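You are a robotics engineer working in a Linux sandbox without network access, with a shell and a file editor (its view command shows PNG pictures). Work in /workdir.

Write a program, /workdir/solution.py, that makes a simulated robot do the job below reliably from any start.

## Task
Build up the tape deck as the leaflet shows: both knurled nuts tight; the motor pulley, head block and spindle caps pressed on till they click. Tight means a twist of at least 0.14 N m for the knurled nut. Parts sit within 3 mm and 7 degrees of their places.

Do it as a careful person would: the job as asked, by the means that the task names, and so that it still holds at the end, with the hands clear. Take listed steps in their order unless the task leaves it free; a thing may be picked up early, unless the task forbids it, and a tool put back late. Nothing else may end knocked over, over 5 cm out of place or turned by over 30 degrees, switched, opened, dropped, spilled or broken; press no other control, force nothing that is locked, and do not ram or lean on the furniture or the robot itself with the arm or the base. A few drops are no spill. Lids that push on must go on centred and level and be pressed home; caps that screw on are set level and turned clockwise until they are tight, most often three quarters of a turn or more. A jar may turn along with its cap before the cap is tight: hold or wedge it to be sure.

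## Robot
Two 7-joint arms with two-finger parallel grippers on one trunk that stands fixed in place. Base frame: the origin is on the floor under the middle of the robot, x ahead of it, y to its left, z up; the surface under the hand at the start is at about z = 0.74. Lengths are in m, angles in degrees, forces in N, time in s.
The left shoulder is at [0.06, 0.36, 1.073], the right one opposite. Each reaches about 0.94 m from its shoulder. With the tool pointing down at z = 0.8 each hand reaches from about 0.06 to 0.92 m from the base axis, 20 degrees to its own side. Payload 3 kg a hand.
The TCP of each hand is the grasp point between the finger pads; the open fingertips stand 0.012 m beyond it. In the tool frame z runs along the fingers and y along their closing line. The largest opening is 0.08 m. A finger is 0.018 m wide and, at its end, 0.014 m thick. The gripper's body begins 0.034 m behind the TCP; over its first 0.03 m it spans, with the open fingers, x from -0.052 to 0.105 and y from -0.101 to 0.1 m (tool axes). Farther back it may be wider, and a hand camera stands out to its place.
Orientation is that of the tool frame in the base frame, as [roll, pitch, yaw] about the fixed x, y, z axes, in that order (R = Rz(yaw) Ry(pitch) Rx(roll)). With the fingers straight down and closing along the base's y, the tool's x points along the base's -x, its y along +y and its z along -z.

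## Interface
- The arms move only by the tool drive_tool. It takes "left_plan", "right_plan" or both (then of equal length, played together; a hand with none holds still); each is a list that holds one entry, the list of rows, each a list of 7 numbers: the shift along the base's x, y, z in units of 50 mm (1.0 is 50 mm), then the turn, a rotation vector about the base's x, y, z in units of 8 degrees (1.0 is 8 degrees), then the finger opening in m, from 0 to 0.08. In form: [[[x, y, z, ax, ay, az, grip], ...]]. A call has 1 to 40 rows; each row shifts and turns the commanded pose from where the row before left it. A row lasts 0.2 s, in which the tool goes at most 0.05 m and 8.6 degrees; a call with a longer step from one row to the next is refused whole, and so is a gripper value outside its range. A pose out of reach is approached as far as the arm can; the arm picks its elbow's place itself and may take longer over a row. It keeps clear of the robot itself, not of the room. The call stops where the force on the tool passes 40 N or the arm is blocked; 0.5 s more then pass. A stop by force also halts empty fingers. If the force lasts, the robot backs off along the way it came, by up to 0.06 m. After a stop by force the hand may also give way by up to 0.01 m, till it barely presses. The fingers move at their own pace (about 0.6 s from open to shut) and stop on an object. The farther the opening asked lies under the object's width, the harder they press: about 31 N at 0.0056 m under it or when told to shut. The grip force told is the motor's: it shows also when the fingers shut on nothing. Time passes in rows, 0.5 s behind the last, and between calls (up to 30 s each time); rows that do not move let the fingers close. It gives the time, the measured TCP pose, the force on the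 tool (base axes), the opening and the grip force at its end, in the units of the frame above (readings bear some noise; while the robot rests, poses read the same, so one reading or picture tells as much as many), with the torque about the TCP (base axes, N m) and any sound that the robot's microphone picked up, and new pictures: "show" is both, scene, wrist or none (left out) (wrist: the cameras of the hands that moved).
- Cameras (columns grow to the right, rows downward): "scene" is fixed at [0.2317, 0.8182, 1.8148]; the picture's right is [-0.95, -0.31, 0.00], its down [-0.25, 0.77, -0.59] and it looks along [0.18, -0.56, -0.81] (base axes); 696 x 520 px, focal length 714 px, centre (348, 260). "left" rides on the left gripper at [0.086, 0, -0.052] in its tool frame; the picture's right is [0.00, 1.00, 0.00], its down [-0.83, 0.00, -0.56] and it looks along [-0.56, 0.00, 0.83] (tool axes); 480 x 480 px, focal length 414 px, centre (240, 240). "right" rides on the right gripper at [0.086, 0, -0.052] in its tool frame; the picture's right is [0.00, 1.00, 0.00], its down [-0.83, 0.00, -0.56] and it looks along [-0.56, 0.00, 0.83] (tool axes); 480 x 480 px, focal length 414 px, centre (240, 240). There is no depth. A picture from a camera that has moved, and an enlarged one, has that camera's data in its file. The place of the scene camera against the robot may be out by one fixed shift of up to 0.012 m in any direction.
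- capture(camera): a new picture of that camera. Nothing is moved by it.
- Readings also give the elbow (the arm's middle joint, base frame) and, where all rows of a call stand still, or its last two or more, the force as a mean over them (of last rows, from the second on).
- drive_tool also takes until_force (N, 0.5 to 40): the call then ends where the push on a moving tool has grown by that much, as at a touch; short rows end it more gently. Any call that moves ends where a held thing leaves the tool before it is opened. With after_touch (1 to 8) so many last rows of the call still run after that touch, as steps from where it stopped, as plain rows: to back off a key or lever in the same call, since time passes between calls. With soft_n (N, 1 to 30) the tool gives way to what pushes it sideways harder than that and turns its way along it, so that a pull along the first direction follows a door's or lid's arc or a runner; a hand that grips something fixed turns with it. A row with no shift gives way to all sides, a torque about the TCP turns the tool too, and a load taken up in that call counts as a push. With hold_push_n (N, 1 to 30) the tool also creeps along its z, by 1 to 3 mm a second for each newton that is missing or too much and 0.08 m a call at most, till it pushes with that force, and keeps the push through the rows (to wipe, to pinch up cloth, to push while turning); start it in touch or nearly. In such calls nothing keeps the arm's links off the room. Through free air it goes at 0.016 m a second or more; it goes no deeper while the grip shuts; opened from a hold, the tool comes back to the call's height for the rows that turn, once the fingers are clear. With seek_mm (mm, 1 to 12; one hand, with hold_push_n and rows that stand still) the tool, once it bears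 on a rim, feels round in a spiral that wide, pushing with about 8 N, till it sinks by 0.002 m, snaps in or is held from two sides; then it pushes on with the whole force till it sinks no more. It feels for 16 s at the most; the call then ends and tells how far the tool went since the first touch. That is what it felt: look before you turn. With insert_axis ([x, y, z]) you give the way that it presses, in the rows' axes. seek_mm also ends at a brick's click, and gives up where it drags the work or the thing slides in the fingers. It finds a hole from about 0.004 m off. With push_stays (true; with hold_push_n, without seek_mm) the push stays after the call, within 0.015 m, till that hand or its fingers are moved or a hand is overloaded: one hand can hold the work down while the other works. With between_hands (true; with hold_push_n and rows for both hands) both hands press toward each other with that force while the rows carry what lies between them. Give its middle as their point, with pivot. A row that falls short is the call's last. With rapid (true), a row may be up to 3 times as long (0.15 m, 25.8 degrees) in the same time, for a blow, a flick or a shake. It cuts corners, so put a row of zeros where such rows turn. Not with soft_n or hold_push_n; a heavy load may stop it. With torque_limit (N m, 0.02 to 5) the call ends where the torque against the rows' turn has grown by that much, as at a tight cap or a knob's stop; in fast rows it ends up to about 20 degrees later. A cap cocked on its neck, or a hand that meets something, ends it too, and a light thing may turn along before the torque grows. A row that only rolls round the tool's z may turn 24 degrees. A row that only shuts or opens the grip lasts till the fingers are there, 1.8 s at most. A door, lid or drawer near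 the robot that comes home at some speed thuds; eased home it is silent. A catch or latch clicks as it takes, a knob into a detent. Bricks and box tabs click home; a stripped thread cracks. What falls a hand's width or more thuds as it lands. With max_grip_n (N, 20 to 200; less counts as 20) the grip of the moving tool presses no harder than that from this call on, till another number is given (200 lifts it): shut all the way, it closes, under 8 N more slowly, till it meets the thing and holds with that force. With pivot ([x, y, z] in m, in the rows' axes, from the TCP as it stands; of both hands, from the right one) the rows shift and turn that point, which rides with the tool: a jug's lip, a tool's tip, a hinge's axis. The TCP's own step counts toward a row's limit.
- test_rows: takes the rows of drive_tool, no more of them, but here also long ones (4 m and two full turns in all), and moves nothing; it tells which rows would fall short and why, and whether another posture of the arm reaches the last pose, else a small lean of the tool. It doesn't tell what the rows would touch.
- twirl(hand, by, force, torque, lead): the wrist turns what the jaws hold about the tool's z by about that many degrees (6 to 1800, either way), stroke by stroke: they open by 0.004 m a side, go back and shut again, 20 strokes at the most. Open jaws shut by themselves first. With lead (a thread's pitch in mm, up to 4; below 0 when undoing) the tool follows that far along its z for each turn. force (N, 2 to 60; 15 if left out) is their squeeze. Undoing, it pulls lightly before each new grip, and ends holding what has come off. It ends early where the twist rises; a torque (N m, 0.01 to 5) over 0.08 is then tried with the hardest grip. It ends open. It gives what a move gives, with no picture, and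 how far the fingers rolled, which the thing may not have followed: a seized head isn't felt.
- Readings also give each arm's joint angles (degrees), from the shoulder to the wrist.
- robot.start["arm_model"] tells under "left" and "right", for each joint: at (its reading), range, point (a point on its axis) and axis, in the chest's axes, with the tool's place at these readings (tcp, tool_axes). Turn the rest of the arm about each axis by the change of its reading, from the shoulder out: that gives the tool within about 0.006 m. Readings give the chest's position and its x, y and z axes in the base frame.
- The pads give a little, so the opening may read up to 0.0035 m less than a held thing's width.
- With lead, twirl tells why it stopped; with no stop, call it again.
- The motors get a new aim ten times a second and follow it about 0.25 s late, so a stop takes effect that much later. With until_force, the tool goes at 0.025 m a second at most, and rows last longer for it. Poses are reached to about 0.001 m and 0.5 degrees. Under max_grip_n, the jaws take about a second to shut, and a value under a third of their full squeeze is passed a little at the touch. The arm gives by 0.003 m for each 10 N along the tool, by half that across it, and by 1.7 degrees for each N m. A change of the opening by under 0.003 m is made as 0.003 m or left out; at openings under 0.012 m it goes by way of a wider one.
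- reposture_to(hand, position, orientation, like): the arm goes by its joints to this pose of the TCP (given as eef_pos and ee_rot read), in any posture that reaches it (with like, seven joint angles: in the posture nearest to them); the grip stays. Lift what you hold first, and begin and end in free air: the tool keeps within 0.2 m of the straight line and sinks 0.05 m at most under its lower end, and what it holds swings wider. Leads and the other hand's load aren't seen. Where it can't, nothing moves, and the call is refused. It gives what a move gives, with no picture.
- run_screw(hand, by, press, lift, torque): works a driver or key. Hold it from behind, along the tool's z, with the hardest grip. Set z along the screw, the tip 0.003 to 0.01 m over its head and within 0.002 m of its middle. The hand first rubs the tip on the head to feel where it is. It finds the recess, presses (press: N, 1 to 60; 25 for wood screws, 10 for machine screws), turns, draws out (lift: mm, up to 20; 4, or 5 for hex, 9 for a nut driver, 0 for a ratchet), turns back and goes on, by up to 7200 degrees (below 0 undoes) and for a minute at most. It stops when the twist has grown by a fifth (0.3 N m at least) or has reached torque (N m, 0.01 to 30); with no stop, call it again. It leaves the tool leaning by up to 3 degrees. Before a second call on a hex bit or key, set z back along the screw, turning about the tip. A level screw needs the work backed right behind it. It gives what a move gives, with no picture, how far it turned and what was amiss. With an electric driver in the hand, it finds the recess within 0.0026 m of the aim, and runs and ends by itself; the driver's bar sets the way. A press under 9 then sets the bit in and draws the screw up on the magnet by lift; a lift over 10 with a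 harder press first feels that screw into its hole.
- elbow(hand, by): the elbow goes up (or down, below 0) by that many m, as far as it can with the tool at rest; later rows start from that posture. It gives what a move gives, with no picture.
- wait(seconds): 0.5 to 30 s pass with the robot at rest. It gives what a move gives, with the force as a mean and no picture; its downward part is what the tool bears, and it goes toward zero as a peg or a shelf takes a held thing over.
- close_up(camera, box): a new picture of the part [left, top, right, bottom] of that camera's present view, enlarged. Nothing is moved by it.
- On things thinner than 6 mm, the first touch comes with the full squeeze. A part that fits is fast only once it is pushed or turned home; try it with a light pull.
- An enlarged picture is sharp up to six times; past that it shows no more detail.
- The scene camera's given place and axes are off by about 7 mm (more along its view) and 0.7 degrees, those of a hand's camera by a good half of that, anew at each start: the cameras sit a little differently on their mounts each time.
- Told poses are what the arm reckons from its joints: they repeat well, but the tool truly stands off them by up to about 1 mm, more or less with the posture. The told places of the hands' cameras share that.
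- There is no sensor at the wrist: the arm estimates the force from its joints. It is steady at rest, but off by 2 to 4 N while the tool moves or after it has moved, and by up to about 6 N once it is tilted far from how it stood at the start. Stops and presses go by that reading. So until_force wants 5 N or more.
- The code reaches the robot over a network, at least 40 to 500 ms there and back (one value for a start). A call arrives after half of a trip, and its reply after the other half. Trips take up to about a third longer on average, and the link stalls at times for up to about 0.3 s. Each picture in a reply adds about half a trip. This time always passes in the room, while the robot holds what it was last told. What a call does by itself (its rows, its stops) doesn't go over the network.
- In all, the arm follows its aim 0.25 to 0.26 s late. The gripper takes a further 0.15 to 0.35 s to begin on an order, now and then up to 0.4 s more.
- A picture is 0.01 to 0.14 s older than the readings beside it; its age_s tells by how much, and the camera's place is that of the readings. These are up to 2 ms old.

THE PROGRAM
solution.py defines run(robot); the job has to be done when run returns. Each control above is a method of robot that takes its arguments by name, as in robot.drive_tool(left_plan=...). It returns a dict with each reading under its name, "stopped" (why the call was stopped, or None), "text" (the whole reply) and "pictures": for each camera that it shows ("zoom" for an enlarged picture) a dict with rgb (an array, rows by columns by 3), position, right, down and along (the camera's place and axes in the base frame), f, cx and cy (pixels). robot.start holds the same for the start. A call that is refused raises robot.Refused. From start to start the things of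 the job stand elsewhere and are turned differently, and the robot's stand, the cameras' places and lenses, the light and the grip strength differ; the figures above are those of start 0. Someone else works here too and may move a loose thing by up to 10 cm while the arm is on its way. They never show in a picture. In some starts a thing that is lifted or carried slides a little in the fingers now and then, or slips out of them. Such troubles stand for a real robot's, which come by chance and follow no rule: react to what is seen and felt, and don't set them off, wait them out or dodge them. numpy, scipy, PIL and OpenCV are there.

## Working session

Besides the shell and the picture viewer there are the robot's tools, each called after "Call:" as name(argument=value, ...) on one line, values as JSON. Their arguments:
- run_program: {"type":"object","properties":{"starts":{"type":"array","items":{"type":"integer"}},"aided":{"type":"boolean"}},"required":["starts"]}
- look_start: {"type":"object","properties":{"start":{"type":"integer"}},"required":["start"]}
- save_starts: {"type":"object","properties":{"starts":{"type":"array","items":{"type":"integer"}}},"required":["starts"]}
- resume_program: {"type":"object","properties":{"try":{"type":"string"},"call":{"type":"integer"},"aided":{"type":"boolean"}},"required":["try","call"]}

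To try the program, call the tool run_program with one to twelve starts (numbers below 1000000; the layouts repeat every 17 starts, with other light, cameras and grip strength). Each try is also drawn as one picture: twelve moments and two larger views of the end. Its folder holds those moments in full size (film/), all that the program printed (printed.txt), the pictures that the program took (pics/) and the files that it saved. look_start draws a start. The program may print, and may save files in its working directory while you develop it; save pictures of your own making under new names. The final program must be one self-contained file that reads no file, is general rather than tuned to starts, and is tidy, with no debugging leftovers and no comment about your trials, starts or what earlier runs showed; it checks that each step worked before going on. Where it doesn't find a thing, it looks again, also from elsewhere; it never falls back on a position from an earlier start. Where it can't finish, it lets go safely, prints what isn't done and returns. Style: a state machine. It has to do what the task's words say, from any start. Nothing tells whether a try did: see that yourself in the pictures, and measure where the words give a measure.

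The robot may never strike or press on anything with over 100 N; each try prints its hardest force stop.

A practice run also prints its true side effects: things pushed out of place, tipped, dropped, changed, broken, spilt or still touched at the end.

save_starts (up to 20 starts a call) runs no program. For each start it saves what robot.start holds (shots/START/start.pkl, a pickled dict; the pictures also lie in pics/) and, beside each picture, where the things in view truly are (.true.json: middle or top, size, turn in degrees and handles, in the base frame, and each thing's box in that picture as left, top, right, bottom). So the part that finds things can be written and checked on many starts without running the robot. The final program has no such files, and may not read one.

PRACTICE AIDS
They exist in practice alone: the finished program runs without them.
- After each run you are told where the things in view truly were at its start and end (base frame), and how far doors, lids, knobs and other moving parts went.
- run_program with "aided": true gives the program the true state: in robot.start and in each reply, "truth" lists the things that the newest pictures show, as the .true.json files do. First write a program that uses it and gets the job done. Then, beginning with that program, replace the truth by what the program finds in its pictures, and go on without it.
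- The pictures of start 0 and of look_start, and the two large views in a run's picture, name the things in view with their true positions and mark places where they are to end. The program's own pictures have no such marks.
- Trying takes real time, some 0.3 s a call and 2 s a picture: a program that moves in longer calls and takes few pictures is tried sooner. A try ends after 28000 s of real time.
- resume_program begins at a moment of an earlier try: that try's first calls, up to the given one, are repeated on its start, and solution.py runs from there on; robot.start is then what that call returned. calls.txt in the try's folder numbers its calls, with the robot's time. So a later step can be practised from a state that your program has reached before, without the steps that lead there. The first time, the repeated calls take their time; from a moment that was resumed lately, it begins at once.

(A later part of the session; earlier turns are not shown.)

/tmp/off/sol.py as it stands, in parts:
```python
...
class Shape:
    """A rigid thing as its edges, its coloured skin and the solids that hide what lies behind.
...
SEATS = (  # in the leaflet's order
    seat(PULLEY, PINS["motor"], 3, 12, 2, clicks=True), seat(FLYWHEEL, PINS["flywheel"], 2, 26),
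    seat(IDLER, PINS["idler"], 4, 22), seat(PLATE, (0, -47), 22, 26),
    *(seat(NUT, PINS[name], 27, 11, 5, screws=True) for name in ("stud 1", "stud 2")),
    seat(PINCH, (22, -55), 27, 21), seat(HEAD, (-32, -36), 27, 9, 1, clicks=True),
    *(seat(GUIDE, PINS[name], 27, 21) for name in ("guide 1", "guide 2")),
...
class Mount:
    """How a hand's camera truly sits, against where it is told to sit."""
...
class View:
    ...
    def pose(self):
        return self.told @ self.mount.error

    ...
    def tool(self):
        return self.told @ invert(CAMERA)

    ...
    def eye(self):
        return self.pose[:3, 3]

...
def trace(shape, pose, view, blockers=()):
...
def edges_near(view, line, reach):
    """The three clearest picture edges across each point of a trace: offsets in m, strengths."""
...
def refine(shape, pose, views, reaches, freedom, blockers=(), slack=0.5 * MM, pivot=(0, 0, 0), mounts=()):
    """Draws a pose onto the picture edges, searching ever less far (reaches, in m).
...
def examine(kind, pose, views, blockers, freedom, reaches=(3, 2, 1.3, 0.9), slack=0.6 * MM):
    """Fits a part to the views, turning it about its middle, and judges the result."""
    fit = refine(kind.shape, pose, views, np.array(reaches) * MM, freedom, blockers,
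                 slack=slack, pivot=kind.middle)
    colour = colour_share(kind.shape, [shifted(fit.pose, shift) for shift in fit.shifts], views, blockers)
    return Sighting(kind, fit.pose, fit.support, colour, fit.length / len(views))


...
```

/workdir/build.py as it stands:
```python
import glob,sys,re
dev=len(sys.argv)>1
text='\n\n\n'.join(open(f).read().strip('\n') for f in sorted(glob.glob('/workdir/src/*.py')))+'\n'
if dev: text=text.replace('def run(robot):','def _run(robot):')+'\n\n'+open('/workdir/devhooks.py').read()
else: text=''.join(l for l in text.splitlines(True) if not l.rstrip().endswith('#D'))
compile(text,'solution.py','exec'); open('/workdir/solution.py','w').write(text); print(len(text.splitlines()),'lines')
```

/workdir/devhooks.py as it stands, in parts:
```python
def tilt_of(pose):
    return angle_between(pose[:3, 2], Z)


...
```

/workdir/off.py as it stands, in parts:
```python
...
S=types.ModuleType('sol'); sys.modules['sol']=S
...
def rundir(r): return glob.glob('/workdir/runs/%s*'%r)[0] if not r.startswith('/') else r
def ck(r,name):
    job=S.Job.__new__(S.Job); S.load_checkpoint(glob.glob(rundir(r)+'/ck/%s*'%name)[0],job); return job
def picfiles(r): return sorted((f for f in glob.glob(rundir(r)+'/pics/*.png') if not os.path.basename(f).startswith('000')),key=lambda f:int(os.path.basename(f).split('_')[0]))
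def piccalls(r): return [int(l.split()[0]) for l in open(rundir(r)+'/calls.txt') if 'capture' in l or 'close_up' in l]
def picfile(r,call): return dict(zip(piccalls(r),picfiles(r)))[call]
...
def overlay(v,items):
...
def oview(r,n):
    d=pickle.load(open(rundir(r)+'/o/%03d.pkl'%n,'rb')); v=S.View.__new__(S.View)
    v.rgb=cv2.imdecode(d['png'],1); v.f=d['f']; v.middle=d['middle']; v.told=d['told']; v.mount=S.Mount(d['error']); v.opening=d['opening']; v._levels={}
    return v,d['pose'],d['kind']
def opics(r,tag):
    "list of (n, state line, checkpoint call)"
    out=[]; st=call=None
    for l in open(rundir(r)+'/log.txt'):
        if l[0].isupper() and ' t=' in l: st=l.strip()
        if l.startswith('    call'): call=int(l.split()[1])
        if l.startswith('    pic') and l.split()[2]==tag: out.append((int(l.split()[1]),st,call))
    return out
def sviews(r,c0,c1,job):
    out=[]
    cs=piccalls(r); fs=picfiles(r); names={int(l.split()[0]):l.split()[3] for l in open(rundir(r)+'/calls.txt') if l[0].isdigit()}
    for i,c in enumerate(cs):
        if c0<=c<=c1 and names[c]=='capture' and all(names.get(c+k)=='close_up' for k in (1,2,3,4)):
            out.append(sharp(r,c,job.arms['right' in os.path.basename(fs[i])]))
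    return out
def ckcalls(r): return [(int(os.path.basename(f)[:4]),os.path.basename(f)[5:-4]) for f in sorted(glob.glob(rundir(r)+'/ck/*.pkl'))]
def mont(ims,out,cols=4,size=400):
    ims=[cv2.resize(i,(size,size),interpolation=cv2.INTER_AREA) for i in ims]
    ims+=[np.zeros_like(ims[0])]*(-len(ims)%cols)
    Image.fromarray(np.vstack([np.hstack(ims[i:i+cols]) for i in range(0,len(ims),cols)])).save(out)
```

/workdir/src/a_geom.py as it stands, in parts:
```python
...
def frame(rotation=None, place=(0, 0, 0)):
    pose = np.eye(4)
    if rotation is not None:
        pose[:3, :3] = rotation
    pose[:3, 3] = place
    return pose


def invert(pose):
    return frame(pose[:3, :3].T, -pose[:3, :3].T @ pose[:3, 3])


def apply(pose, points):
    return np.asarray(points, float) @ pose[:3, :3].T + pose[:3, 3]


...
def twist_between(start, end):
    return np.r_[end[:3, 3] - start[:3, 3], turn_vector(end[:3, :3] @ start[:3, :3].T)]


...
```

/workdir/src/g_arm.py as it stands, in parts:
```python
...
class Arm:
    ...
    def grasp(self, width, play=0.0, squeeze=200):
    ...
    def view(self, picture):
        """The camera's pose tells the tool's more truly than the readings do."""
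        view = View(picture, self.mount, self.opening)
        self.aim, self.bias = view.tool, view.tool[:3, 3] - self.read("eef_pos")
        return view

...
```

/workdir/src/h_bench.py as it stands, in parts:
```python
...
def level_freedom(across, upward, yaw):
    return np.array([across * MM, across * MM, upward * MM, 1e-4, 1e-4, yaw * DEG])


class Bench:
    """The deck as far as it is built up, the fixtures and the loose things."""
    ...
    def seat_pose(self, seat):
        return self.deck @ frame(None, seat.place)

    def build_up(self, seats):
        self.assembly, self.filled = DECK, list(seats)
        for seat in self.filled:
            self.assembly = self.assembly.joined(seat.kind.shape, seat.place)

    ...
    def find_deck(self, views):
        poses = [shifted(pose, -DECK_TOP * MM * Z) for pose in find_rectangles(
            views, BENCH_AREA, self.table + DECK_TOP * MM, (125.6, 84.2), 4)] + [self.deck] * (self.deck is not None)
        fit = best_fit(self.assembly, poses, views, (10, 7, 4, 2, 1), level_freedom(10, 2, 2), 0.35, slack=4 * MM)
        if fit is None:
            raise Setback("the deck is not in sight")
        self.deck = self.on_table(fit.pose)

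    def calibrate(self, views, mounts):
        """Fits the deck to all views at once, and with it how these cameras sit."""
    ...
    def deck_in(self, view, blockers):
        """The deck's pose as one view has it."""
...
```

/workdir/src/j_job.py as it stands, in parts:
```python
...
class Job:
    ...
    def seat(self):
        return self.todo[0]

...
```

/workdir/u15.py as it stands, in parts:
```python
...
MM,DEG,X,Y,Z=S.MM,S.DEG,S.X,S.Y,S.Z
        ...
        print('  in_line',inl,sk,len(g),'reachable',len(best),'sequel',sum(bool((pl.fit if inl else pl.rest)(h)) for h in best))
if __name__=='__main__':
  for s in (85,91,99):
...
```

View /workdir/runs/031_start121/film.png

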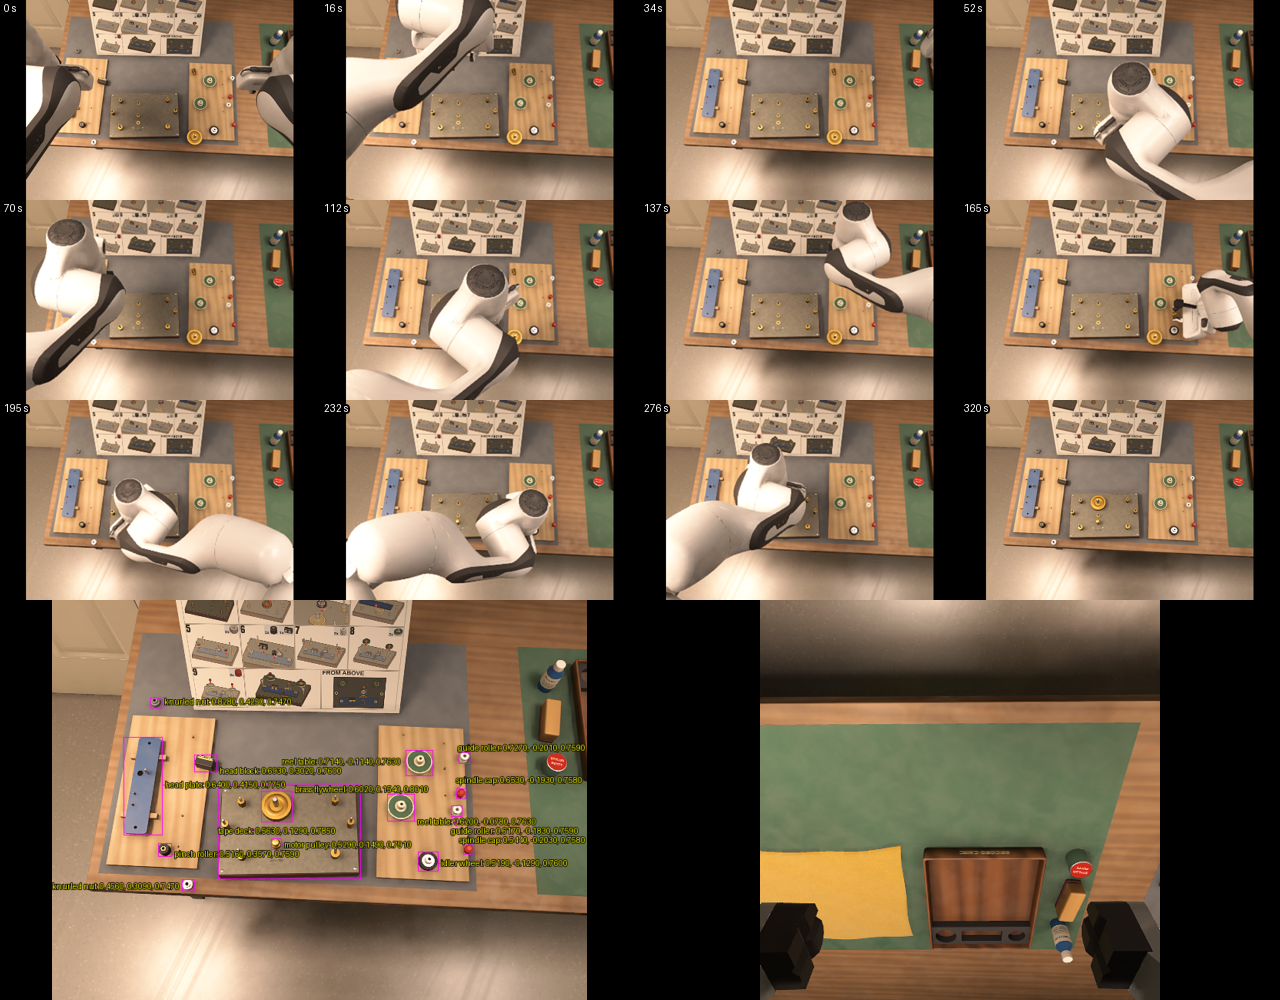

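```bash
cd /workdir && cat > u20.py <<'EOF'
from u15 import *
np.set_printoptions(precision=2,suppress=True)
def replay(r):
    job=types.SimpleNamespace(arms=[types.SimpleNamespace(mount=S.Mount()) for _ in range(2)])
    names={int(l.split()[0]):l.split()[3] for l in open(rundir(r)+'/calls.txt') if l[0].isdigit()}
    views=sviews(r,0,130,job); b=S.Bench(); b.find_deck(views[:8]); b.calibrate(views,[a.mount for a in job.arms])
    return job,b,views
if __name__=='__main__':
    r='031_start121'; job,b,views=replay(r); print(len(views))
    b.build_up(S.SEATS[:1]); seat=S.SEATS[1]; ims=[]
    for c in (195,208,221,234):
        arm=job.arms['right' in os.path.basename(picfile(r,c))]
        v=view(r,c,arm,0.02); z=view(r,c+1,arm,0.02)
        exp=b.seat_pose(seat); deck=b.deck_in(v,[(seat.kind.shape,exp)]); exp=deck@S.invert(b.deck)@exp
        for first in (4,2,0):
            seen=S.examine(seat.kind,exp,[z],[(b.assembly,deck)],np.r_[0.3*MM,0.3*MM,3*MM,2*DEG,2*DEG,DEG],(8,5,3.5,2.5,1.5,1,0.7,0.5)[first:],0.08*MM)
            print(c,first,'%.2f'%seen.support,S.twist_between(exp,seen.pose)[:3]*1e3,S.tilt_of(seen.pose)/DEG)
        ims+=[overlay(v,[(b.assembly,deck)]),overlay(z,[(seat.kind.shape,exp)]),overlay(z,[(seat.kind.shape,seen.pose)])]
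    mont(ims[:6],'/tmp/m.png',3,480)
EOF
python u20.py
```

```text
calibrated 0.7476 [0.56 0.13 0.74] ([-0.42  0.55  6.35  1.52  6.63 -2.73] [ 3.38  0.73 -2.57  4.7  -4.72  7.36])
14
  deck 0.6239 0.4173 [-0.14 -0.04 -2.19  1.42]
195 4 0.75 [-0.41 -0.02  2.61] 0.4422752951871455
195 2 0.75 [-0.41 -0.    2.61] 0.4297215402450567
195 0 0.75 [-0.42 -0.01  2.62] 0.4466818480120134
  deck 0.5985 0.463 [-0.06  0.   -1.98  0.31]
208 4 0.77 [-0.34  0.05  2.54] 0.4225823900461968
208 2 0.77 [-0.34  0.05  2.53] 0.41687254887337355
208 0 0.77 [-0.34  0.05  2.55] 0.4247149250039459
  deck 0.6141 0.4506 [-0.04  0.07 -1.87  0.57]
221 4 0.76 [-0.34  0.11  2.54] 0.38304333266746815
221 2 0.76 [-0.37  0.11  2.56] 0.4440570537414193
221 0 0.76 [-0.34  0.11  2.53] 0.39914984705766837
  deck 0.6197 0.4628 [-0.2   0.26 -1.85  0.72]
234 4 0.76 [-0.38  0.09  2.63] 0.39877884730580687
234 2 0.76 [-0.38  0.09  2.65] 0.39712679058586686
234 0 0.76 [-0.38  0.09  2.64] 0.4036616435892744
```

View /tmp/m.png

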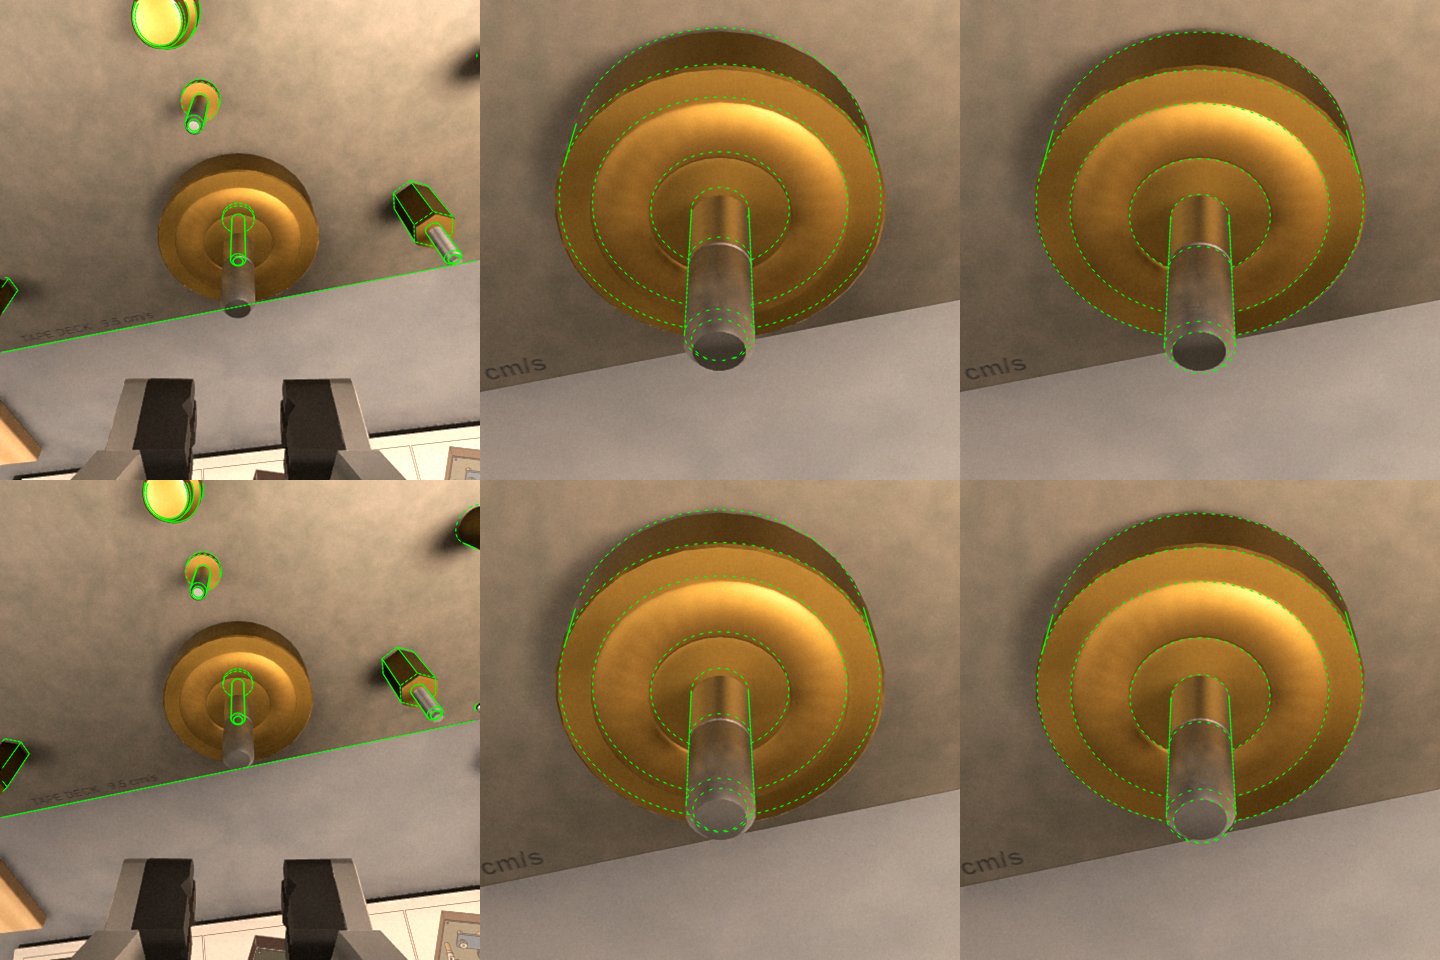

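```bash
cd /workdir && cat > u21.py <<'EOF'
import glob,re,collections,numpy as np
res=collections.defaultdict(list)
for r in sorted(glob.glob('runs/02[3-9]_*')+glob.glob('runs/03*')):
    try: L=[l.rstrip() for l in open(r+'/log.txt') if not l.startswith('    ')]
    except: continue
    st=prev=name=None; dz=felt=None
    for l in L:
        m=re.match(r'([A-Z_]+) t=\d+ (.*?) (left|right)',l)
        if m: prev,st,name=st,m.group(1),m.group(2)
        if l.startswith('  deck'): dz=float(re.search(r'\[(.*?)\]',l).group(1).split()[2])
        if l.startswith('  proud'): felt=float(l.split()[1])
        if l.startswith('  check') and float(l.split()[1])>0.5:
            v=re.search(r'\[(.*?)\]',l).group(1).split()
            if '030_' in r and name in('spindle cap','motor pulley','head block'): continue
            res[name+(' '+prev if 'nut' in name else '')].append((float(v[2]),dz,felt))
for k,v in res.items():
    v=np.array(v,float); a,d,f=v.T
    print('%-22s n=%3d  proud %.2f sd %.2f [%.1f %.1f] | deck dz %.2f sd %.2f [%.1f %.1f] | sum %.2f sd %.2f [%.1f %.1f] | felt %.2f sd %.2f [%.1f %.1f]'%(k,len(v),*[x for y in (a,d,a+d,f) for x in (y.mean(),y.std(),y.min(),y.max())]))
EOF
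python u21.py
```

```text
motor pulley           n= 47  proud 0.40 sd 0.20 [-0.3 0.8] | deck dz 0.12 sd 0.34 [-0.4 1.2] | sum 0.52 sd 0.36 [-0.2 1.5] | felt 1.62 sd 0.35 [0.9 2.4]
flywheel               n= 54  proud 0.75 sd 0.39 [-0.1 2.4] | deck dz -0.02 sd 0.43 [-2.0 0.5] | sum 0.73 sd 0.33 [-0.1 1.4] | felt 0.26 sd 0.33 [-0.5 1.1]
idler wheel            n= 55  proud 0.75 sd 0.25 [0.2 1.3] | deck dz 0.30 sd 0.27 [-0.4 0.9] | sum 1.04 sd 0.32 [0.1 1.7] | felt 0.39 sd 0.37 [-0.4 1.9]
head plate             n= 43  proud -0.08 sd 0.38 [-0.8 0.7] | deck dz -0.01 sd 0.42 [-1.1 0.8] | sum -0.09 sd 0.33 [-1.0 0.5] | felt -0.34 sd 0.40 [-1.1 0.5]
knurled nut RELEASE    n= 83  proud 5.24 sd 0.32 [4.4 6.0] | deck dz 0.04 sd 0.38 [-1.0 1.1] | sum 5.27 sd 0.40 [4.0 6.2] | felt 5.27 sd 0.44 [4.0 6.2]
knurled nut TIGHTEN    n= 85  proud 0.56 sd 0.34 [-0.2 1.3] | deck dz -0.04 sd 0.40 [-0.9 1.1] | sum 0.52 sd 0.39 [-0.8 1.3] | felt 5.17 sd 0.81 [0.6 6.2]
pinch roller           n= 41  proud 0.35 sd 0.25 [-0.2 0.9] | deck dz 0.24 sd 0.34 [-0.4 1.1] | sum 0.59 sd 0.37 [-0.3 1.4] | felt 0.18 sd 0.37 [-0.9 1.0]
head block             n= 33  proud -0.90 sd 0.21 [-1.3 -0.4] | deck dz 0.04 sd 0.34 [-0.6 0.8] | sum -0.86 sd 0.38 [-1.6 -0.2] | felt 0.48 sd 0.32 [-0.5 1.0]
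guide roller           n= 83  proud 0.72 sd 0.32 [-0.3 1.6] | deck dz 0.03 sd 0.39 [-1.0 0.8] | sum 0.75 sd 0.39 [-0.3 1.9] | felt 0.78 sd 0.57 [-1.2 2.2]
reel table             n= 88  proud 0.86 sd 0.24 [0.3 1.5] | deck dz 0.16 sd 0.41 [-1.0 1.1] | sum 1.01 sd 0.35 [-0.2 1.7] | felt 0.98 sd 0.46 [-0.3 2.3]
spindle cap            n= 69  proud 0.44 sd 0.28 [-0.1 1.0] | deck dz 0.31 sd 0.47 [-1.2 1.3] | sum 0.75 sd 0.46 [-0.4 1.8] | felt 1.07 sd 0.39 [0.2 1.8]
knurled nut PICK       n=  2  proud 0.69 sd 0.15 [0.5 0.8] | deck dz 0.04 sd 0.22 [-0.2 0.3] | sum 0.73 sd 0.37 [0.4 1.1] | felt 0.78 sd 0.19 [0.6 1.0]
```

```bash
cd /workdir && cat > /tmp/c.py <<'EOF'
import sys; sys.path.insert(0,'/workdir')
from u20 import *
r='031_start121'; job,b,views=replay(r)
b.build_up(S.SEATS[:1]); seat=S.SEATS[1]; ims=[]
import copy
for c in (189,191,195,208):
    arm=job.arms['right' in os.path.basename(picfile(r,c))]
    v=view(r,c,arm,0.02); exp=b.seat_pose(seat); bl=[(seat.kind.shape,exp if c>=195 else v.tool@S.frame(np.diag([1.,-1,-1]),(0,0,0.04)))]
    sh=copy.copy(b.assembly); e=sh.edges; rim=(np.abs(e[:,0])>0.1255)|(np.abs(e[:,1])>0.0841); sh.edges=e[~rim]
    for nm,shape in (('all',b.assembly),('pins',sh)):
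        fit=S.refine(shape,b.deck,[v],np.array((4,3,2,1.5,1,0.7))*MM,S.level_freedom(2,0.6,0.4),bl,slack=0.05*MM)
        print(c,nm,'%.2f'%fit.support,S.twist_between(b.deck,fit.pose)*1e3)
    sh2=copy.copy(b.assembly); sh2.edges=e[rim]; sh2.walls=sh2.walls[:0]
    t=S.trace(sh2,fit.pose,v,bl); off,st=S.edges_near(v,t,2.5*MM)
    outw=np.sign(((t.points-b.deck[:3,3])*t.across)[:,:2].sum(1))
    print('   rim offsets',np.percentile(off[:,0]*outw*1e3,(10,30,50,70,90)),len(off))
    ims.append(overlay(v,[(b.assembly,fit.pose)]))
mont([ims[0],ims[2]],'/tmp/m.png',2,800)
EOF
python /tmp/c.py
```

```text
calibrated 0.7476 [0.56 0.13 0.74] ([-0.42  0.55  6.35  1.52  6.63 -2.73] [ 3.38  0.73 -2.57  4.7  -4.72  7.36])
189 all 0.73 [-0.31  0.15  0.03  0.    0.    0.09]
189 pins 0.80 [-0.32  0.15  0.02  0.    0.    0.01]
   rim offsets [-1.39 -1.37 -1.32 -1.27 -1.23] 66
191 all 0.74 [-0.54 -0.05 -0.13  0.    0.    0.18]
191 pins 0.83 [-0.54 -0.05 -0.13  0.    0.    0.22]
   rim offsets [-1.35 -1.33 -1.29 -1.27 -1.23] 53
195 all 0.62 [-0.14 -0.04 -2.19  0.01  0.02  1.42]
195 pins 0.79 [-0.27  0.04 -0.24  0.    0.    0.35]
   rim offsets [-1.44 -1.42 -1.39 -1.36 -1.28] 103
208 all 0.60 [-0.06  0.   -1.98  0.01  0.02  0.31]
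208 pins 0.78 [-0.1   0.04 -0.11  0.    0.   -0.07]
   rim offsets [-1.41 -1.38 -1.34 -1.29 -1.25] 116
```

View /tmp/m.png

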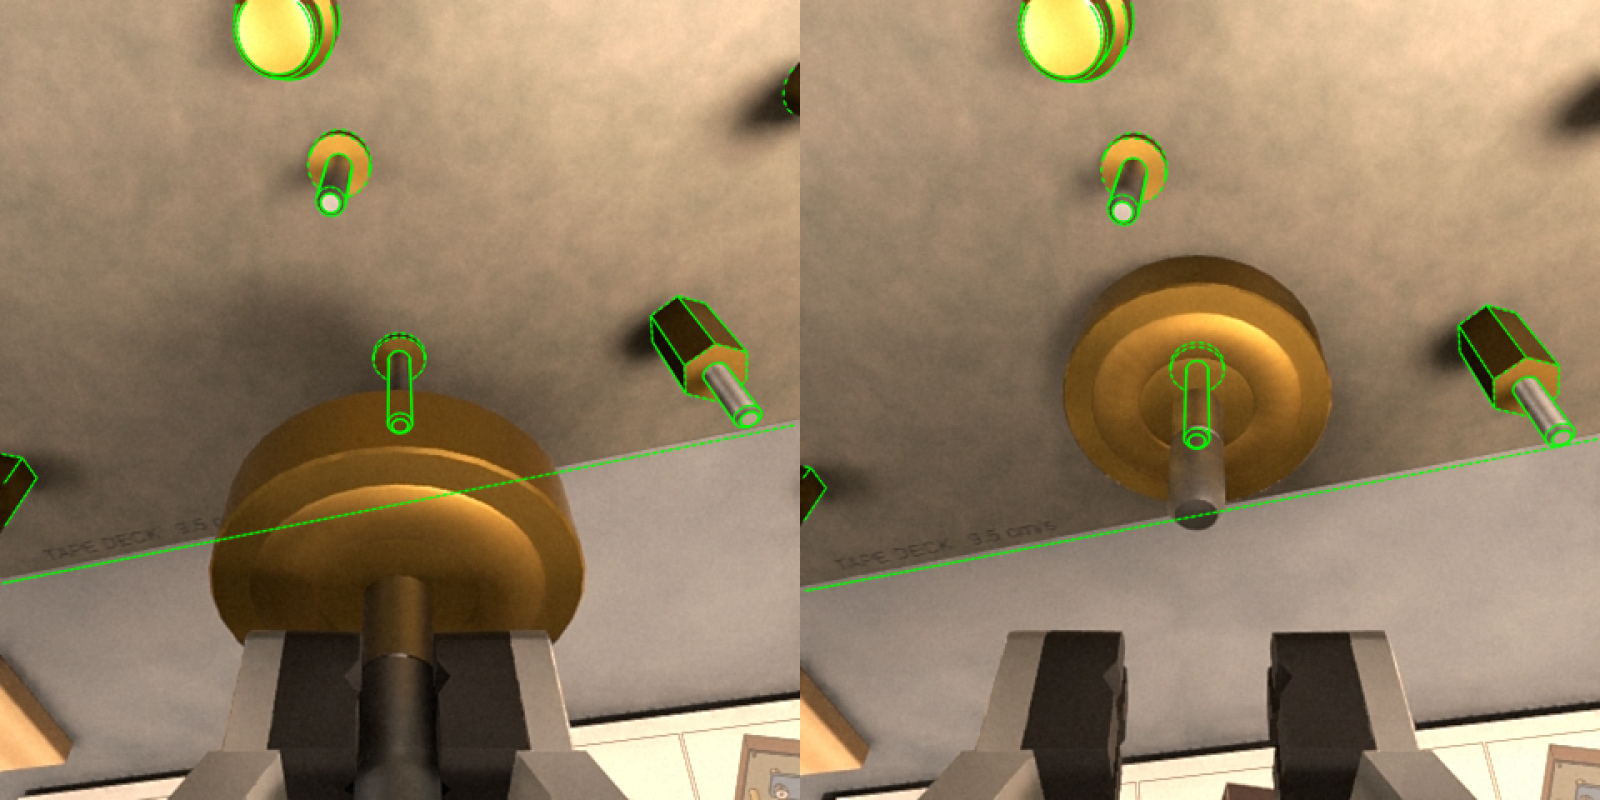

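```bash
cd /workdir && ls runs/029_start100/o | head -5; sed -n 1,200p devhooks.py | grep -n "def show" -A22; cat > u22.py <<'EOF'
from u15 import *
import copy
np.set_printoptions(precision=2,suppress=True)
def split(shape):
    e=shape.edges; rim=((np.abs(np.abs(e[:,0])-0.1256)<1e-5)|(np.abs(np.abs(e[:,1])-0.0842)<1e-5))&(np.abs(e[:,2]-0.036)<1e-5)
    a=copy.copy(shape); a.edges=e[~rim]; b=copy.copy(shape); b.edges=e[rim]; b.walls=b.walls[:0]
    return a,b
def deck_views(r):
    "view, bench, blockers for each logged deck fit"
    cs=ckcalls(r)
    for n,st,call in opics(r,'deck'):
        state=st.split()[0]
        try: job=ck(r,'%04d_%s'%(call,state)); v,pose,_=oview(r,n)
        except Exception as e: continue
        seat=job.seat
        bl=[(seat.kind.shape,job.bench.seat_pose(seat))] if state=='CHECK' else [(seat.kind.shape,v.tool@job.grasp.held)]
        yield v,job,bl,state
if __name__=='__main__':
  rows=[]
  for s in (100,101,102,103,105,106,108,109):
    r='029_start%d'%s
    for v,job,bl,state in deck_views(r):
        b=job.bench; pins,rim=split(b.assembly)
        fit=S.refine(pins,b.deck,[v],np.array((4,3,2,1.5,1,0.7))*MM,S.level_freedom(2,0.6,0.4),bl,slack=0.05*MM)
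        t=S.trace(rim,fit.pose,v,bl)
        if len(t.points)<8 or fit.length<0.25: continue
        off,st=S.edges_near(v,t,4*MM); loc=S.apply(S.invert(fit.pose),t.points); eye=S.apply(S.invert(fit.pose),v.eye); ac=t.across@fit.pose[:3,:3]
        for k,half in ((0,0.1256),(1,0.0842)):
            for sg in (-1,1):
                m=np.abs(loc[:,k]*sg-half)<1e-4
                if m.sum()<8: continue
                ang=np.arctan2(half-eye[k]*sg,eye[2]-0.036)/DEG   # >0: looking outward
                o=off[m]*np.sign(ac[m,k]*sg)[:,None]*1e3; w=st[m]
                h,e=np.histogram(o,np.arange(-4.1,4.2,0.2),weights=w); h=np.convolve(h,[1,1,1],'same')/m.sum()
                pk=[round(e[i]+0.1,1) for i in range(1,len(h)-1) if h[i]>0.4 and h[i]>=h[i-1] and h[i]>h[i+1]]
                rows.append((k,round(ang),pk))
  for k in (0,1):
    for a in range(-60,80,10):
        print(k,a,[p for kk,ang,p in rows if kk==k and a<=ang<a+10][:14])
EOF
time python u22.py | sed 's/np.float64//g; s/[()]//g'
```

```text
001.pkl
001_inspect.jpg
002.pkl
002_inspect.jpg
003.pkl
14:def show(tag, view, shape, pose):
15-    im = view.rgb.copy(); t = trace(shape, pose, view)
16-    for p, n in zip(t.pixels, t.normals):
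17-        d = np.array([n[1], -n[0]]) * 1.5
18-        cv2.line(im, tuple(((p - d) * 16).astype(int)), tuple(((p + d) * 16).astype(int)), (0, 255, 0), 1, cv2.LINE_AA, 4)
19-    _N[0] += 1; _os.makedirs('o', exist_ok=True); cv2.imwrite('o/%03d_%s.jpg' % (_N[0], tag), im[..., ::-1]); note('    pic', _N[0], tag)
20-    _pickle.dump(dict(png=cv2.imencode('.png', view.rgb)[1], f=view.f, middle=view.middle, told=view.told, error=view.mount.error, opening=view.opening, pose=pose, kind=next((k.name for k in (*SMALL_KINDS, PLATE) if k.shape is shape), 'deck')), open('o/%03d.pkl' % _N[0], 'wb'))
21-def _named():
22-    return {**{k.name: k for k in (*SMALL_KINDS, PLATE)}, **{'seat%d' % i: s for i, s in enumerate(SEATS)}, 'b0': BOARDS[0], 'b1': BOARDS[1], 'DECK': DECK, 'blank': _BLANK}
23-class _Counter:
24-    def __init__(s, robot): s.r = robot; s.start = robot.start; s.Refused = robot.Refused
25-    def __getattr__(s, name):
26-        def call(**k):
27-            _N[1] += 1
28-            return getattr(s.r, name)(**k)
29-        return call
30-class _P(_pickle.Pickler):
31-    def persistent_id(s, o):
32-        if isinstance(o, _Counter): return 'robot'
33-        if isinstance(o, np.ndarray) and o.shape == (480, 480, 3): return 'blank'
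34-        if isinstance(o, type) and o.__module__ == __name__: return 'class:' + o.__name__
35-        return s.names.get(id(o))
36-class _U(_pickle.Unpickler):
0 -60 []
0 -50 []
0 -40 []
0 -30 [[0.2, 1.4, 2.4], [0.2, 1.4, 2.4], [-0.2, 1.0, 2.0, 3.8], [-0.2, 1.0, 2.0]]
0 -20 [[0.0, 1.4, 3.2], [0.0, 1.8], [-0.6, 1.4, 3.0], [-0.4, 1.4, 3.2], [0.0, 0.8, 1.8], [-0.2, 3.0], [0.0, 1.8, 3.4], [-0.2, 1.8, 3.0], [-0.2, 1.8, 3.0], [0.0, 1.8, 3.0], [0.8, 2.0, 2.8], [0.8, 1.6, 2.4], [-0.2, 1.0, 1.6], [-0.6, 1.4]]
0 -10 [[0.2, 3.2], [0.2, 2.2, 3.2], [0.2, 1.8], [-0.2, 2.0], [-0.2], [-0.2, 3.2], [-0.4, 2.6], [-0.2, 2.8], [-0.2, 2.6], [-0.2, 2.6], [0.2, 1.8, 3.4], [0.4, 1.8, 3.4], [-0.4, 0.8, 2.6], [-0.4, 1.0, 2.6]]
0 0 [[-0.4, 1.6], [-0.2, 1.8], [-0.2, 1.8], [0.0, 2.2], [-0.2, 2.0], [0.0, 1.6], [-0.2, 1.2], [-0.2, 1.2], [-0.2, 1.2], [0.2, 2.2], [0.2, 2.2], [-0.4, 1.6], [-0.6, 1.6], [-0.2, 2.0]]
0 10 [[-0.8, 0.2], [0.0, 0.8]]
0 20 [[-0.2], [-0.2], [-0.2], [-0.2], [-0.8, 0.2], [0.2], [0.0], [0.0], [0.2], [0.2], [0.2], [-1.0, 0.2], [0.0], [0.0]]
0 30 [[0.4], [-0.2], [0.0], [0.0], [0.0], [0.0], [0.0], [0.0], [0.0], [-0.2], [-0.2], [0.2], [-0.2], [-0.2]]
0 40 [[-0.4], [-0.2], [-3.8, 0.0], [-3.2, 0.0], [-0.6, 0.6], [-0.2], [-0.4], [-0.4], [0.0], [0.0], [0.0], [0.2], [0.2], [0.0]]
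0 50 [[0.0], [-0.2], [-0.2], [-0.2], [-0.2], [-0.4], [0.0], [-0.2], [-0.2], [0.0], [-0.2], [-0.6], [-0.4], [-0.4]]
0 60 [[-0.2], [-0.2], [-0.4], [-0.2], [-0.4], [-0.2], [0.0], [-0.4], [0.0], [-0.2], [-0.2], [-0.4], [-0.4], [0.2, 2.6]]
0 70 []
1 -60 []
1 -50 []
1 -40 []
1 -30 [[-1.6, 0.6, 2.0], [-1.6, 0.6, 2.2], [-1.2, 1.0, 2.6]]
1 -20 [[-1.4, 0.2, 1.8], [-1.6, 0.4, 1.8], [-1.6, 0.4, 1.6], [-1.8, -1.0, 0.0], [-1.8, -1.0, 0.0], [-1.6, 0.2], [-1.6, -1.0, 0.0], [0.6, 2.4], [-0.2, 0.8, 2.8], [0.4, 2.6], [0.4, 1.2, 2.4], [0.2, 2.0], [0.0, 1.8], [0.6, 1.4, 2.6]]
1 -10 [[-1.2, 0.4, 2.2], [0.4, 1.6, 3.4], [-0.8, 0.4, 1.8, 3.6], [-1.6, 1.2, 2.8], [-1.6, 1.4, 2.8], [-1.4, 1.6], [-1.4, 0.0, 1.6], [-1.8, 1.0, 2.8], [-1.8, 1.2, 3.0], [0.6, 1.4, 3.4], [0.6, 1.4, 3.2], [0.6, 1.6, 3.4], [0.6, 1.4, 3.2], [-1.4, 0.8]]
1 0 [[-1.8, 0.2], [-1.8, 0.2], [-2.0, -1.4, -1.0, -0.2], [-2.0, -1.0, 0.0], [-1.0, 0.4], [-1.8, -0.4], [-1.8, -0.4], [-1.6, 0.0], [-1.6, -0.2, 0.2], [-2.0, 0.0], [-0.2], [-1.6, -1.2, 0.8], [0.2, 1.4, 1.8], [0.2, 1.4, 1.8]]
1 10 [[-1.8, -0.8], [-1.6, -0.6], [-1.2, 0.0], [-1.2, 0.0], [-1.2, -0.4], [-1.2, -0.4], [-2.0, -0.8], [-2.2, -1.0], [-1.8, -0.4], [-1.8, -0.6], [-2.0, -1.0], [-2.0, -0.8], [-2.2, -1.2], [-1.8, -1.0]]
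1 20 [[-1.0], [0.0], [-0.4, 0.6], [0.6], [0.2], [-0.4, 0.8], [-0.2], [-0.2], [-0.2], [-3.8, -1.2], [-1.2], [-1.6], [0.0], [-0.2]]
1 30 [[-1.4], [-1.4], [-0.2], [0.0], [0.4], [0.2], [0.4], [0.2], [0.8], [1.0], [0.4], [0.4], [0.4], [0.2]]
1 40 [[-0.2], [0.0], [0.0], [0.0], [-0.2], [0.4], [0.2], [0.2], [-0.2], [0.0], [-0.2, 0.6], [0.0], [-0.2], [-0.2]]
1 50 [[-0.2], [0.0], [0.0], [0.0], [0.0], [0.2], [0.0], [0.0], [0.2], [0.0], [0.2], [0.2], [-0.8], [-1.0]]
1 60 []
1 70 []
real	0m51.851s
user	0m42.040s
sys	0m9.208s
```

```bash
cd /workdir && sed -i 's/rows.append((k,round(ang),pk))/rows.append(((k,sg),round(ang),pk))/; s/  for k in (0,1):$/  for k in ((1,-1),(1,1),(0,-1),(0,1)):/' u22.py && python u22.py | sed 's/np.float64//g; s/[()]//g' | grep -v " \[\]$" | cut -c1-210
```

```text
1, -1 -30 [[-1.6, 0.6, 2.0], [-1.6, 0.6, 2.2], [-1.2, 1.0, 2.6]]
1, -1 -20 [[-1.4, 0.2, 1.8], [-1.6, 0.4, 1.8], [-1.6, 0.4, 1.6], [-1.8, -1.0, 0.0], [-1.8, -1.0, 0.0], [-1.6, 0.2], [-1.6, -1.0, 0.0], [-1.4, -0.4, 0.8], [-1.4, -0.4, 0.6], [-1.6, 0.2], [-1.6, -0.6, 0.2], [-2.0
1, -1 -10 [[-1.2, 0.4, 2.2], [-1.6, 1.2, 2.8], [-1.6, 1.4, 2.8], [-1.4, 1.6], [-1.4, 0.0, 1.6], [-1.8, 1.0, 2.8], [-1.8, 1.2, 3.0], [-1.4, 0.8], [-1.4, 0.0, 1.6], [-1.4, 0.2], [-1.4, 0.0, 1.8], [-2.0, -1.0, 0.8
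1, -1 0 [[-1.8, 0.2], [-1.8, 0.2], [-2.0, -1.4, -1.0, -0.2], [-2.0, -1.0, 0.0], [-1.0, 0.4], [-1.8, -0.4], [-1.8, -0.4], [-1.6, 0.0], [-1.6, -0.2, 0.2], [-2.0, 0.0], [-0.2], [-1.6, -1.2, 0.8], [-1.2, -0.4, 0.8]
1, -1 10 [[-1.8, -0.8], [-1.6, -0.6], [-1.2, 0.0], [-1.2, 0.0], [-1.2, -0.4], [-1.2, -0.4], [-2.0, -0.8], [-2.2, -1.0], [-1.8, -0.4], [-1.8, -0.6], [-2.0, -1.0], [-2.0, -0.8], [-2.2, -1.2], [-1.8, -1.0]]
1, -1 20 [[-1.0], [-3.8, -1.2], [-1.2], [-1.6]]
1, -1 30 [[-1.4], [-1.4], [-1.6], [-2.2], [-1.0]]
1, -1 40 [[-1.0], [-1.0], [-1.6], [-1.6], [-1.0], [-1.4], [-2.0], [-1.2], [-0.8], [-0.8]]
1, -1 50 [[-0.8], [-1.0], [-1.0], [-1.2], [-1.0], [-1.6, -0.6], [], [-1.0], [-0.8], [-2.4, -1.2], [-1.2]]
1, 1 -20 [[0.6, 2.4], [-0.2, 0.8, 2.8], [0.4, 2.6], [0.4, 1.2, 2.4], [0.2, 2.0], [0.0, 1.8], [0.6, 1.4, 2.6], [0.6, 2.6], [0.4, 2.2], [0.4, 2.4], [0.2, 1.8, 3.8], [0.2, 1.8, 3.8], [0.2, 2.0], [0.2, 0.6, 2.2]]
1, 1 -10 [[0.4, 1.6, 3.4], [-0.8, 0.4, 1.8, 3.6], [0.6, 1.4, 3.4], [0.6, 1.4, 3.2], [0.6, 1.6, 3.4], [0.6, 1.4, 3.2], [-0.4, 0.4, 1.4], [-0.4, 0.4, 1.4]]
1, 1 0 [[0.2, 1.4, 1.8], [0.2, 1.4, 1.8], [0.4, 2.6], [0.4, 2.4], [0.2, 1.8], [0.2, 1.8]]
1, 1 20 [[0.0], [-0.4, 0.6], [0.6], [0.2], [-0.4, 0.8], [-0.2], [-0.2], [-0.2], [0.0], [-0.2], [-0.2], [-0.2], [-0.4], [-0.4]]
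1, 1 30 [[-0.2], [0.0], [0.4], [0.2], [0.4], [0.2], [0.8], [1.0], [0.4], [0.4], [0.4], [0.2], [0.0, 0.8], [0.0]]
1, 1 40 [[-0.2], [0.0], [0.0], [0.0], [-0.2], [0.4], [0.2], [0.2], [-0.2], [0.0], [-0.2, 0.6], [0.0], [-0.2], [-0.2]]
1, 1 50 [[-0.2], [0.0], [0.0], [0.0], [0.0], [0.2], [0.0], [0.0], [0.2], [0.0], [0.2], [0.2], [0.0], [0.0]]
0, -1 -30 [[0.2, 1.4, 2.4], [0.2, 1.4, 2.4], [-0.2, 1.0, 2.0, 3.8], [-0.2, 1.0, 2.0]]
0, -1 -20 [[0.0, 1.8], [-0.6, 1.4, 3.0], [-0.4, 1.4, 3.2], [-0.2, 3.0], [0.8, 2.0, 2.8], [0.8, 1.6, 2.4], [-0.6, 1.4], [-0.6, 1.4, 2.4], [-0.4, 1.4, 2.6], [-0.4, 1.4, 2.4]]
0, -1 -10 [[0.2, 3.2], [0.2, 2.2, 3.2], [0.2, 1.8], [0.2, 1.8, 3.4], [0.4, 1.8, 3.4], [0.2, 2.6], [0.2, 0.8, 2.6]]
0, -1 0 [[0.2, 2.2], [0.2, 2.2], [-0.4, 1.6], [-0.6, 1.6], [-0.2, 2.0], [-0.4, 1.8], [0.2, 1.8], [0.2, 2.0], [0.0, 1.4], [0.0, 1.6]]
0, -1 10 [[-0.8, 0.2]]
0, -1 20 [[-0.2], [-0.2], [-0.8, 0.2], [0.2], [0.0], [0.0], [0.2], [0.2], [0.2], [0.0], [-0.2], [-0.2, 0.2], [-0.4]]
0, -1 30 [[0.4], [-0.2], [-0.2], [0.2], [0.2], [0.2], [-0.6], [-0.6], [-0.6], [-0.6], [0.2], [-0.8], [-0.8, 0.2], [0.2]]
0, -1 40 [[0.0], [0.0], [0.0], [0.2], [0.0]]
0, -1 50 [[0.0], [-0.2], [-0.6], [-0.4], [-0.4], [-0.2], [0.0], [0.0], [-0.2], [0.0], [-0.2], [-0.2, 2.0, 2.4], [-0.2], [-0.4]]
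0, -1 60 [[-0.2], [-0.4], [-0.2], [0.0], [-0.4], [0.2, 2.6]]
0, 1 -20 [[0.0, 1.4, 3.2], [0.0, 0.8, 1.8], [0.0, 1.8, 3.4], [-0.2, 1.8, 3.0], [-0.2, 1.8, 3.0], [0.0, 1.8, 3.0], [-0.2, 1.0, 1.6], [0.0, 2.2], [0.0, 2.0], [0.2, 2.0], [0.2, 2.0]]
0, 1 -10 [[-0.2, 2.0], [-0.2], [-0.2, 3.2], [-0.4, 2.6], [-0.2, 2.8], [-0.2, 2.6], [-0.2, 2.6], [-0.4, 0.8, 2.6], [-0.4, 1.0, 2.6], [0.0, 1.4, 2.8], [0.0, 1.2, 2.8], [0.0, 1.4, 2.8], [0.0, 1.4, 2.8]]
0, 1 0 [[-0.4, 1.6], [-0.2, 1.8], [-0.2, 1.8], [0.0, 2.2], [-0.2, 2.0], [0.0, 1.6], [-0.2, 1.2], [-0.2, 1.2], [-0.2, 1.2], [0.0, 2.0], [0.2, 1.6]]
0, 1 10 [[0.0, 0.8]]
0, 1 20 [[-0.2], [-0.2], [-1.0, 0.2], [0.0], [0.0], [-0.2], [-0.4]]
0, 1 30 [[-0.2], [0.0], [0.0], [0.0], [0.0], [0.0], [0.0], [0.0], [-0.2], [-0.2], [-0.2], [-0.8, 0.0], [-1.0, 0.0], [0.2]]
0, 1 40 [[-0.4], [-0.2], [-3.8, 0.0], [-3.2, 0.0], [-0.6, 0.6], [-0.2], [-0.4], [-0.4], [0.2], [-0.2], [-0.2], [-0.2], [-0.2], [-2.4, -0.4]]
0, 1 50 [[0.0], [-0.2], [-0.2], [-0.2], [-0.2], [-0.4], [0.0], [-0.2], [-0.2], [0.0], [-0.2], [-0.2], [-0.6], [-0.2]]
0, 1 60 [[-0.2], [-0.2], [-0.4], [0.0], [-0.2], [-0.2], [-0.4], [-0.4]]
```

```bash
cd /workdir && cat > /tmp/c.py <<'EOF'
import sys; sys.path.insert(0,'/workdir')
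from u22 import *
import collections
res=collections.defaultdict(list)
for s in (100,101,102,103,105,106,108,109):
    r='029_start%d'%s
    for v,job,bl,state in deck_views(r):
        b=job.bench; pins,rim=split(b.assembly)
        fit=S.refine(pins,b.deck,[v],np.array((4,3,2,1.5,1,0.7))*MM,S.level_freedom(2,0.6,0.4),bl,slack=0.05*MM)
        if fit.length<0.25: continue
        for x,y in ((119.2, 76.8), (-119.2, 76.8), (119.2, -76.8), (-119.2, -76.8), (5, 50.9), (39, 50.9)):
            ring=S.Shape(0.7).ring((0,0,0),2.4); p=fit.pose@S.frame(None,np.array((x,y,36.2))*MM)
            f=S.refine(ring,p,[v],np.array((3,2,1.5,1,0.7))*MM,S.level_freedom(2,0.01,0.01),bl+[(b.assembly,fit.pose)],slack=0.01*MM)
            if f.length>0.012 and f.support>0.6: res[x,y].append(S.apply(S.invert(fit.pose),f.pose[:3,3])[:2]*1e3)
for k,v in res.items(): print(k,len(v),np.percentile(v,(20,50,80),axis=0).T)
EOF
python /tmp/c.py
```

```text
(5, 50.9) 38 [[ 4.61  5.06  5.3 ]
 [50.43 50.83 51.53]]
(39, 50.9) 36 [[38.59 39.03 39.58]
 [50.72 50.97 51.51]]
(-119.2, -76.8) 18 [[-119.42 -119.18 -119.01]
 [ -76.78  -76.3   -76.03]]
(119.2, -76.8) 20 [[118.65 119.23 119.39]
 [-76.74 -76.16 -75.86]]
(-119.2, 76.8) 16 [[-119.38 -119.   -118.12]
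 [  77.32   77.82   78.11]]
(119.2, 76.8) 9 [[118.36 118.84 119.18]
 [ 77.67  77.85  78.  ]]
```

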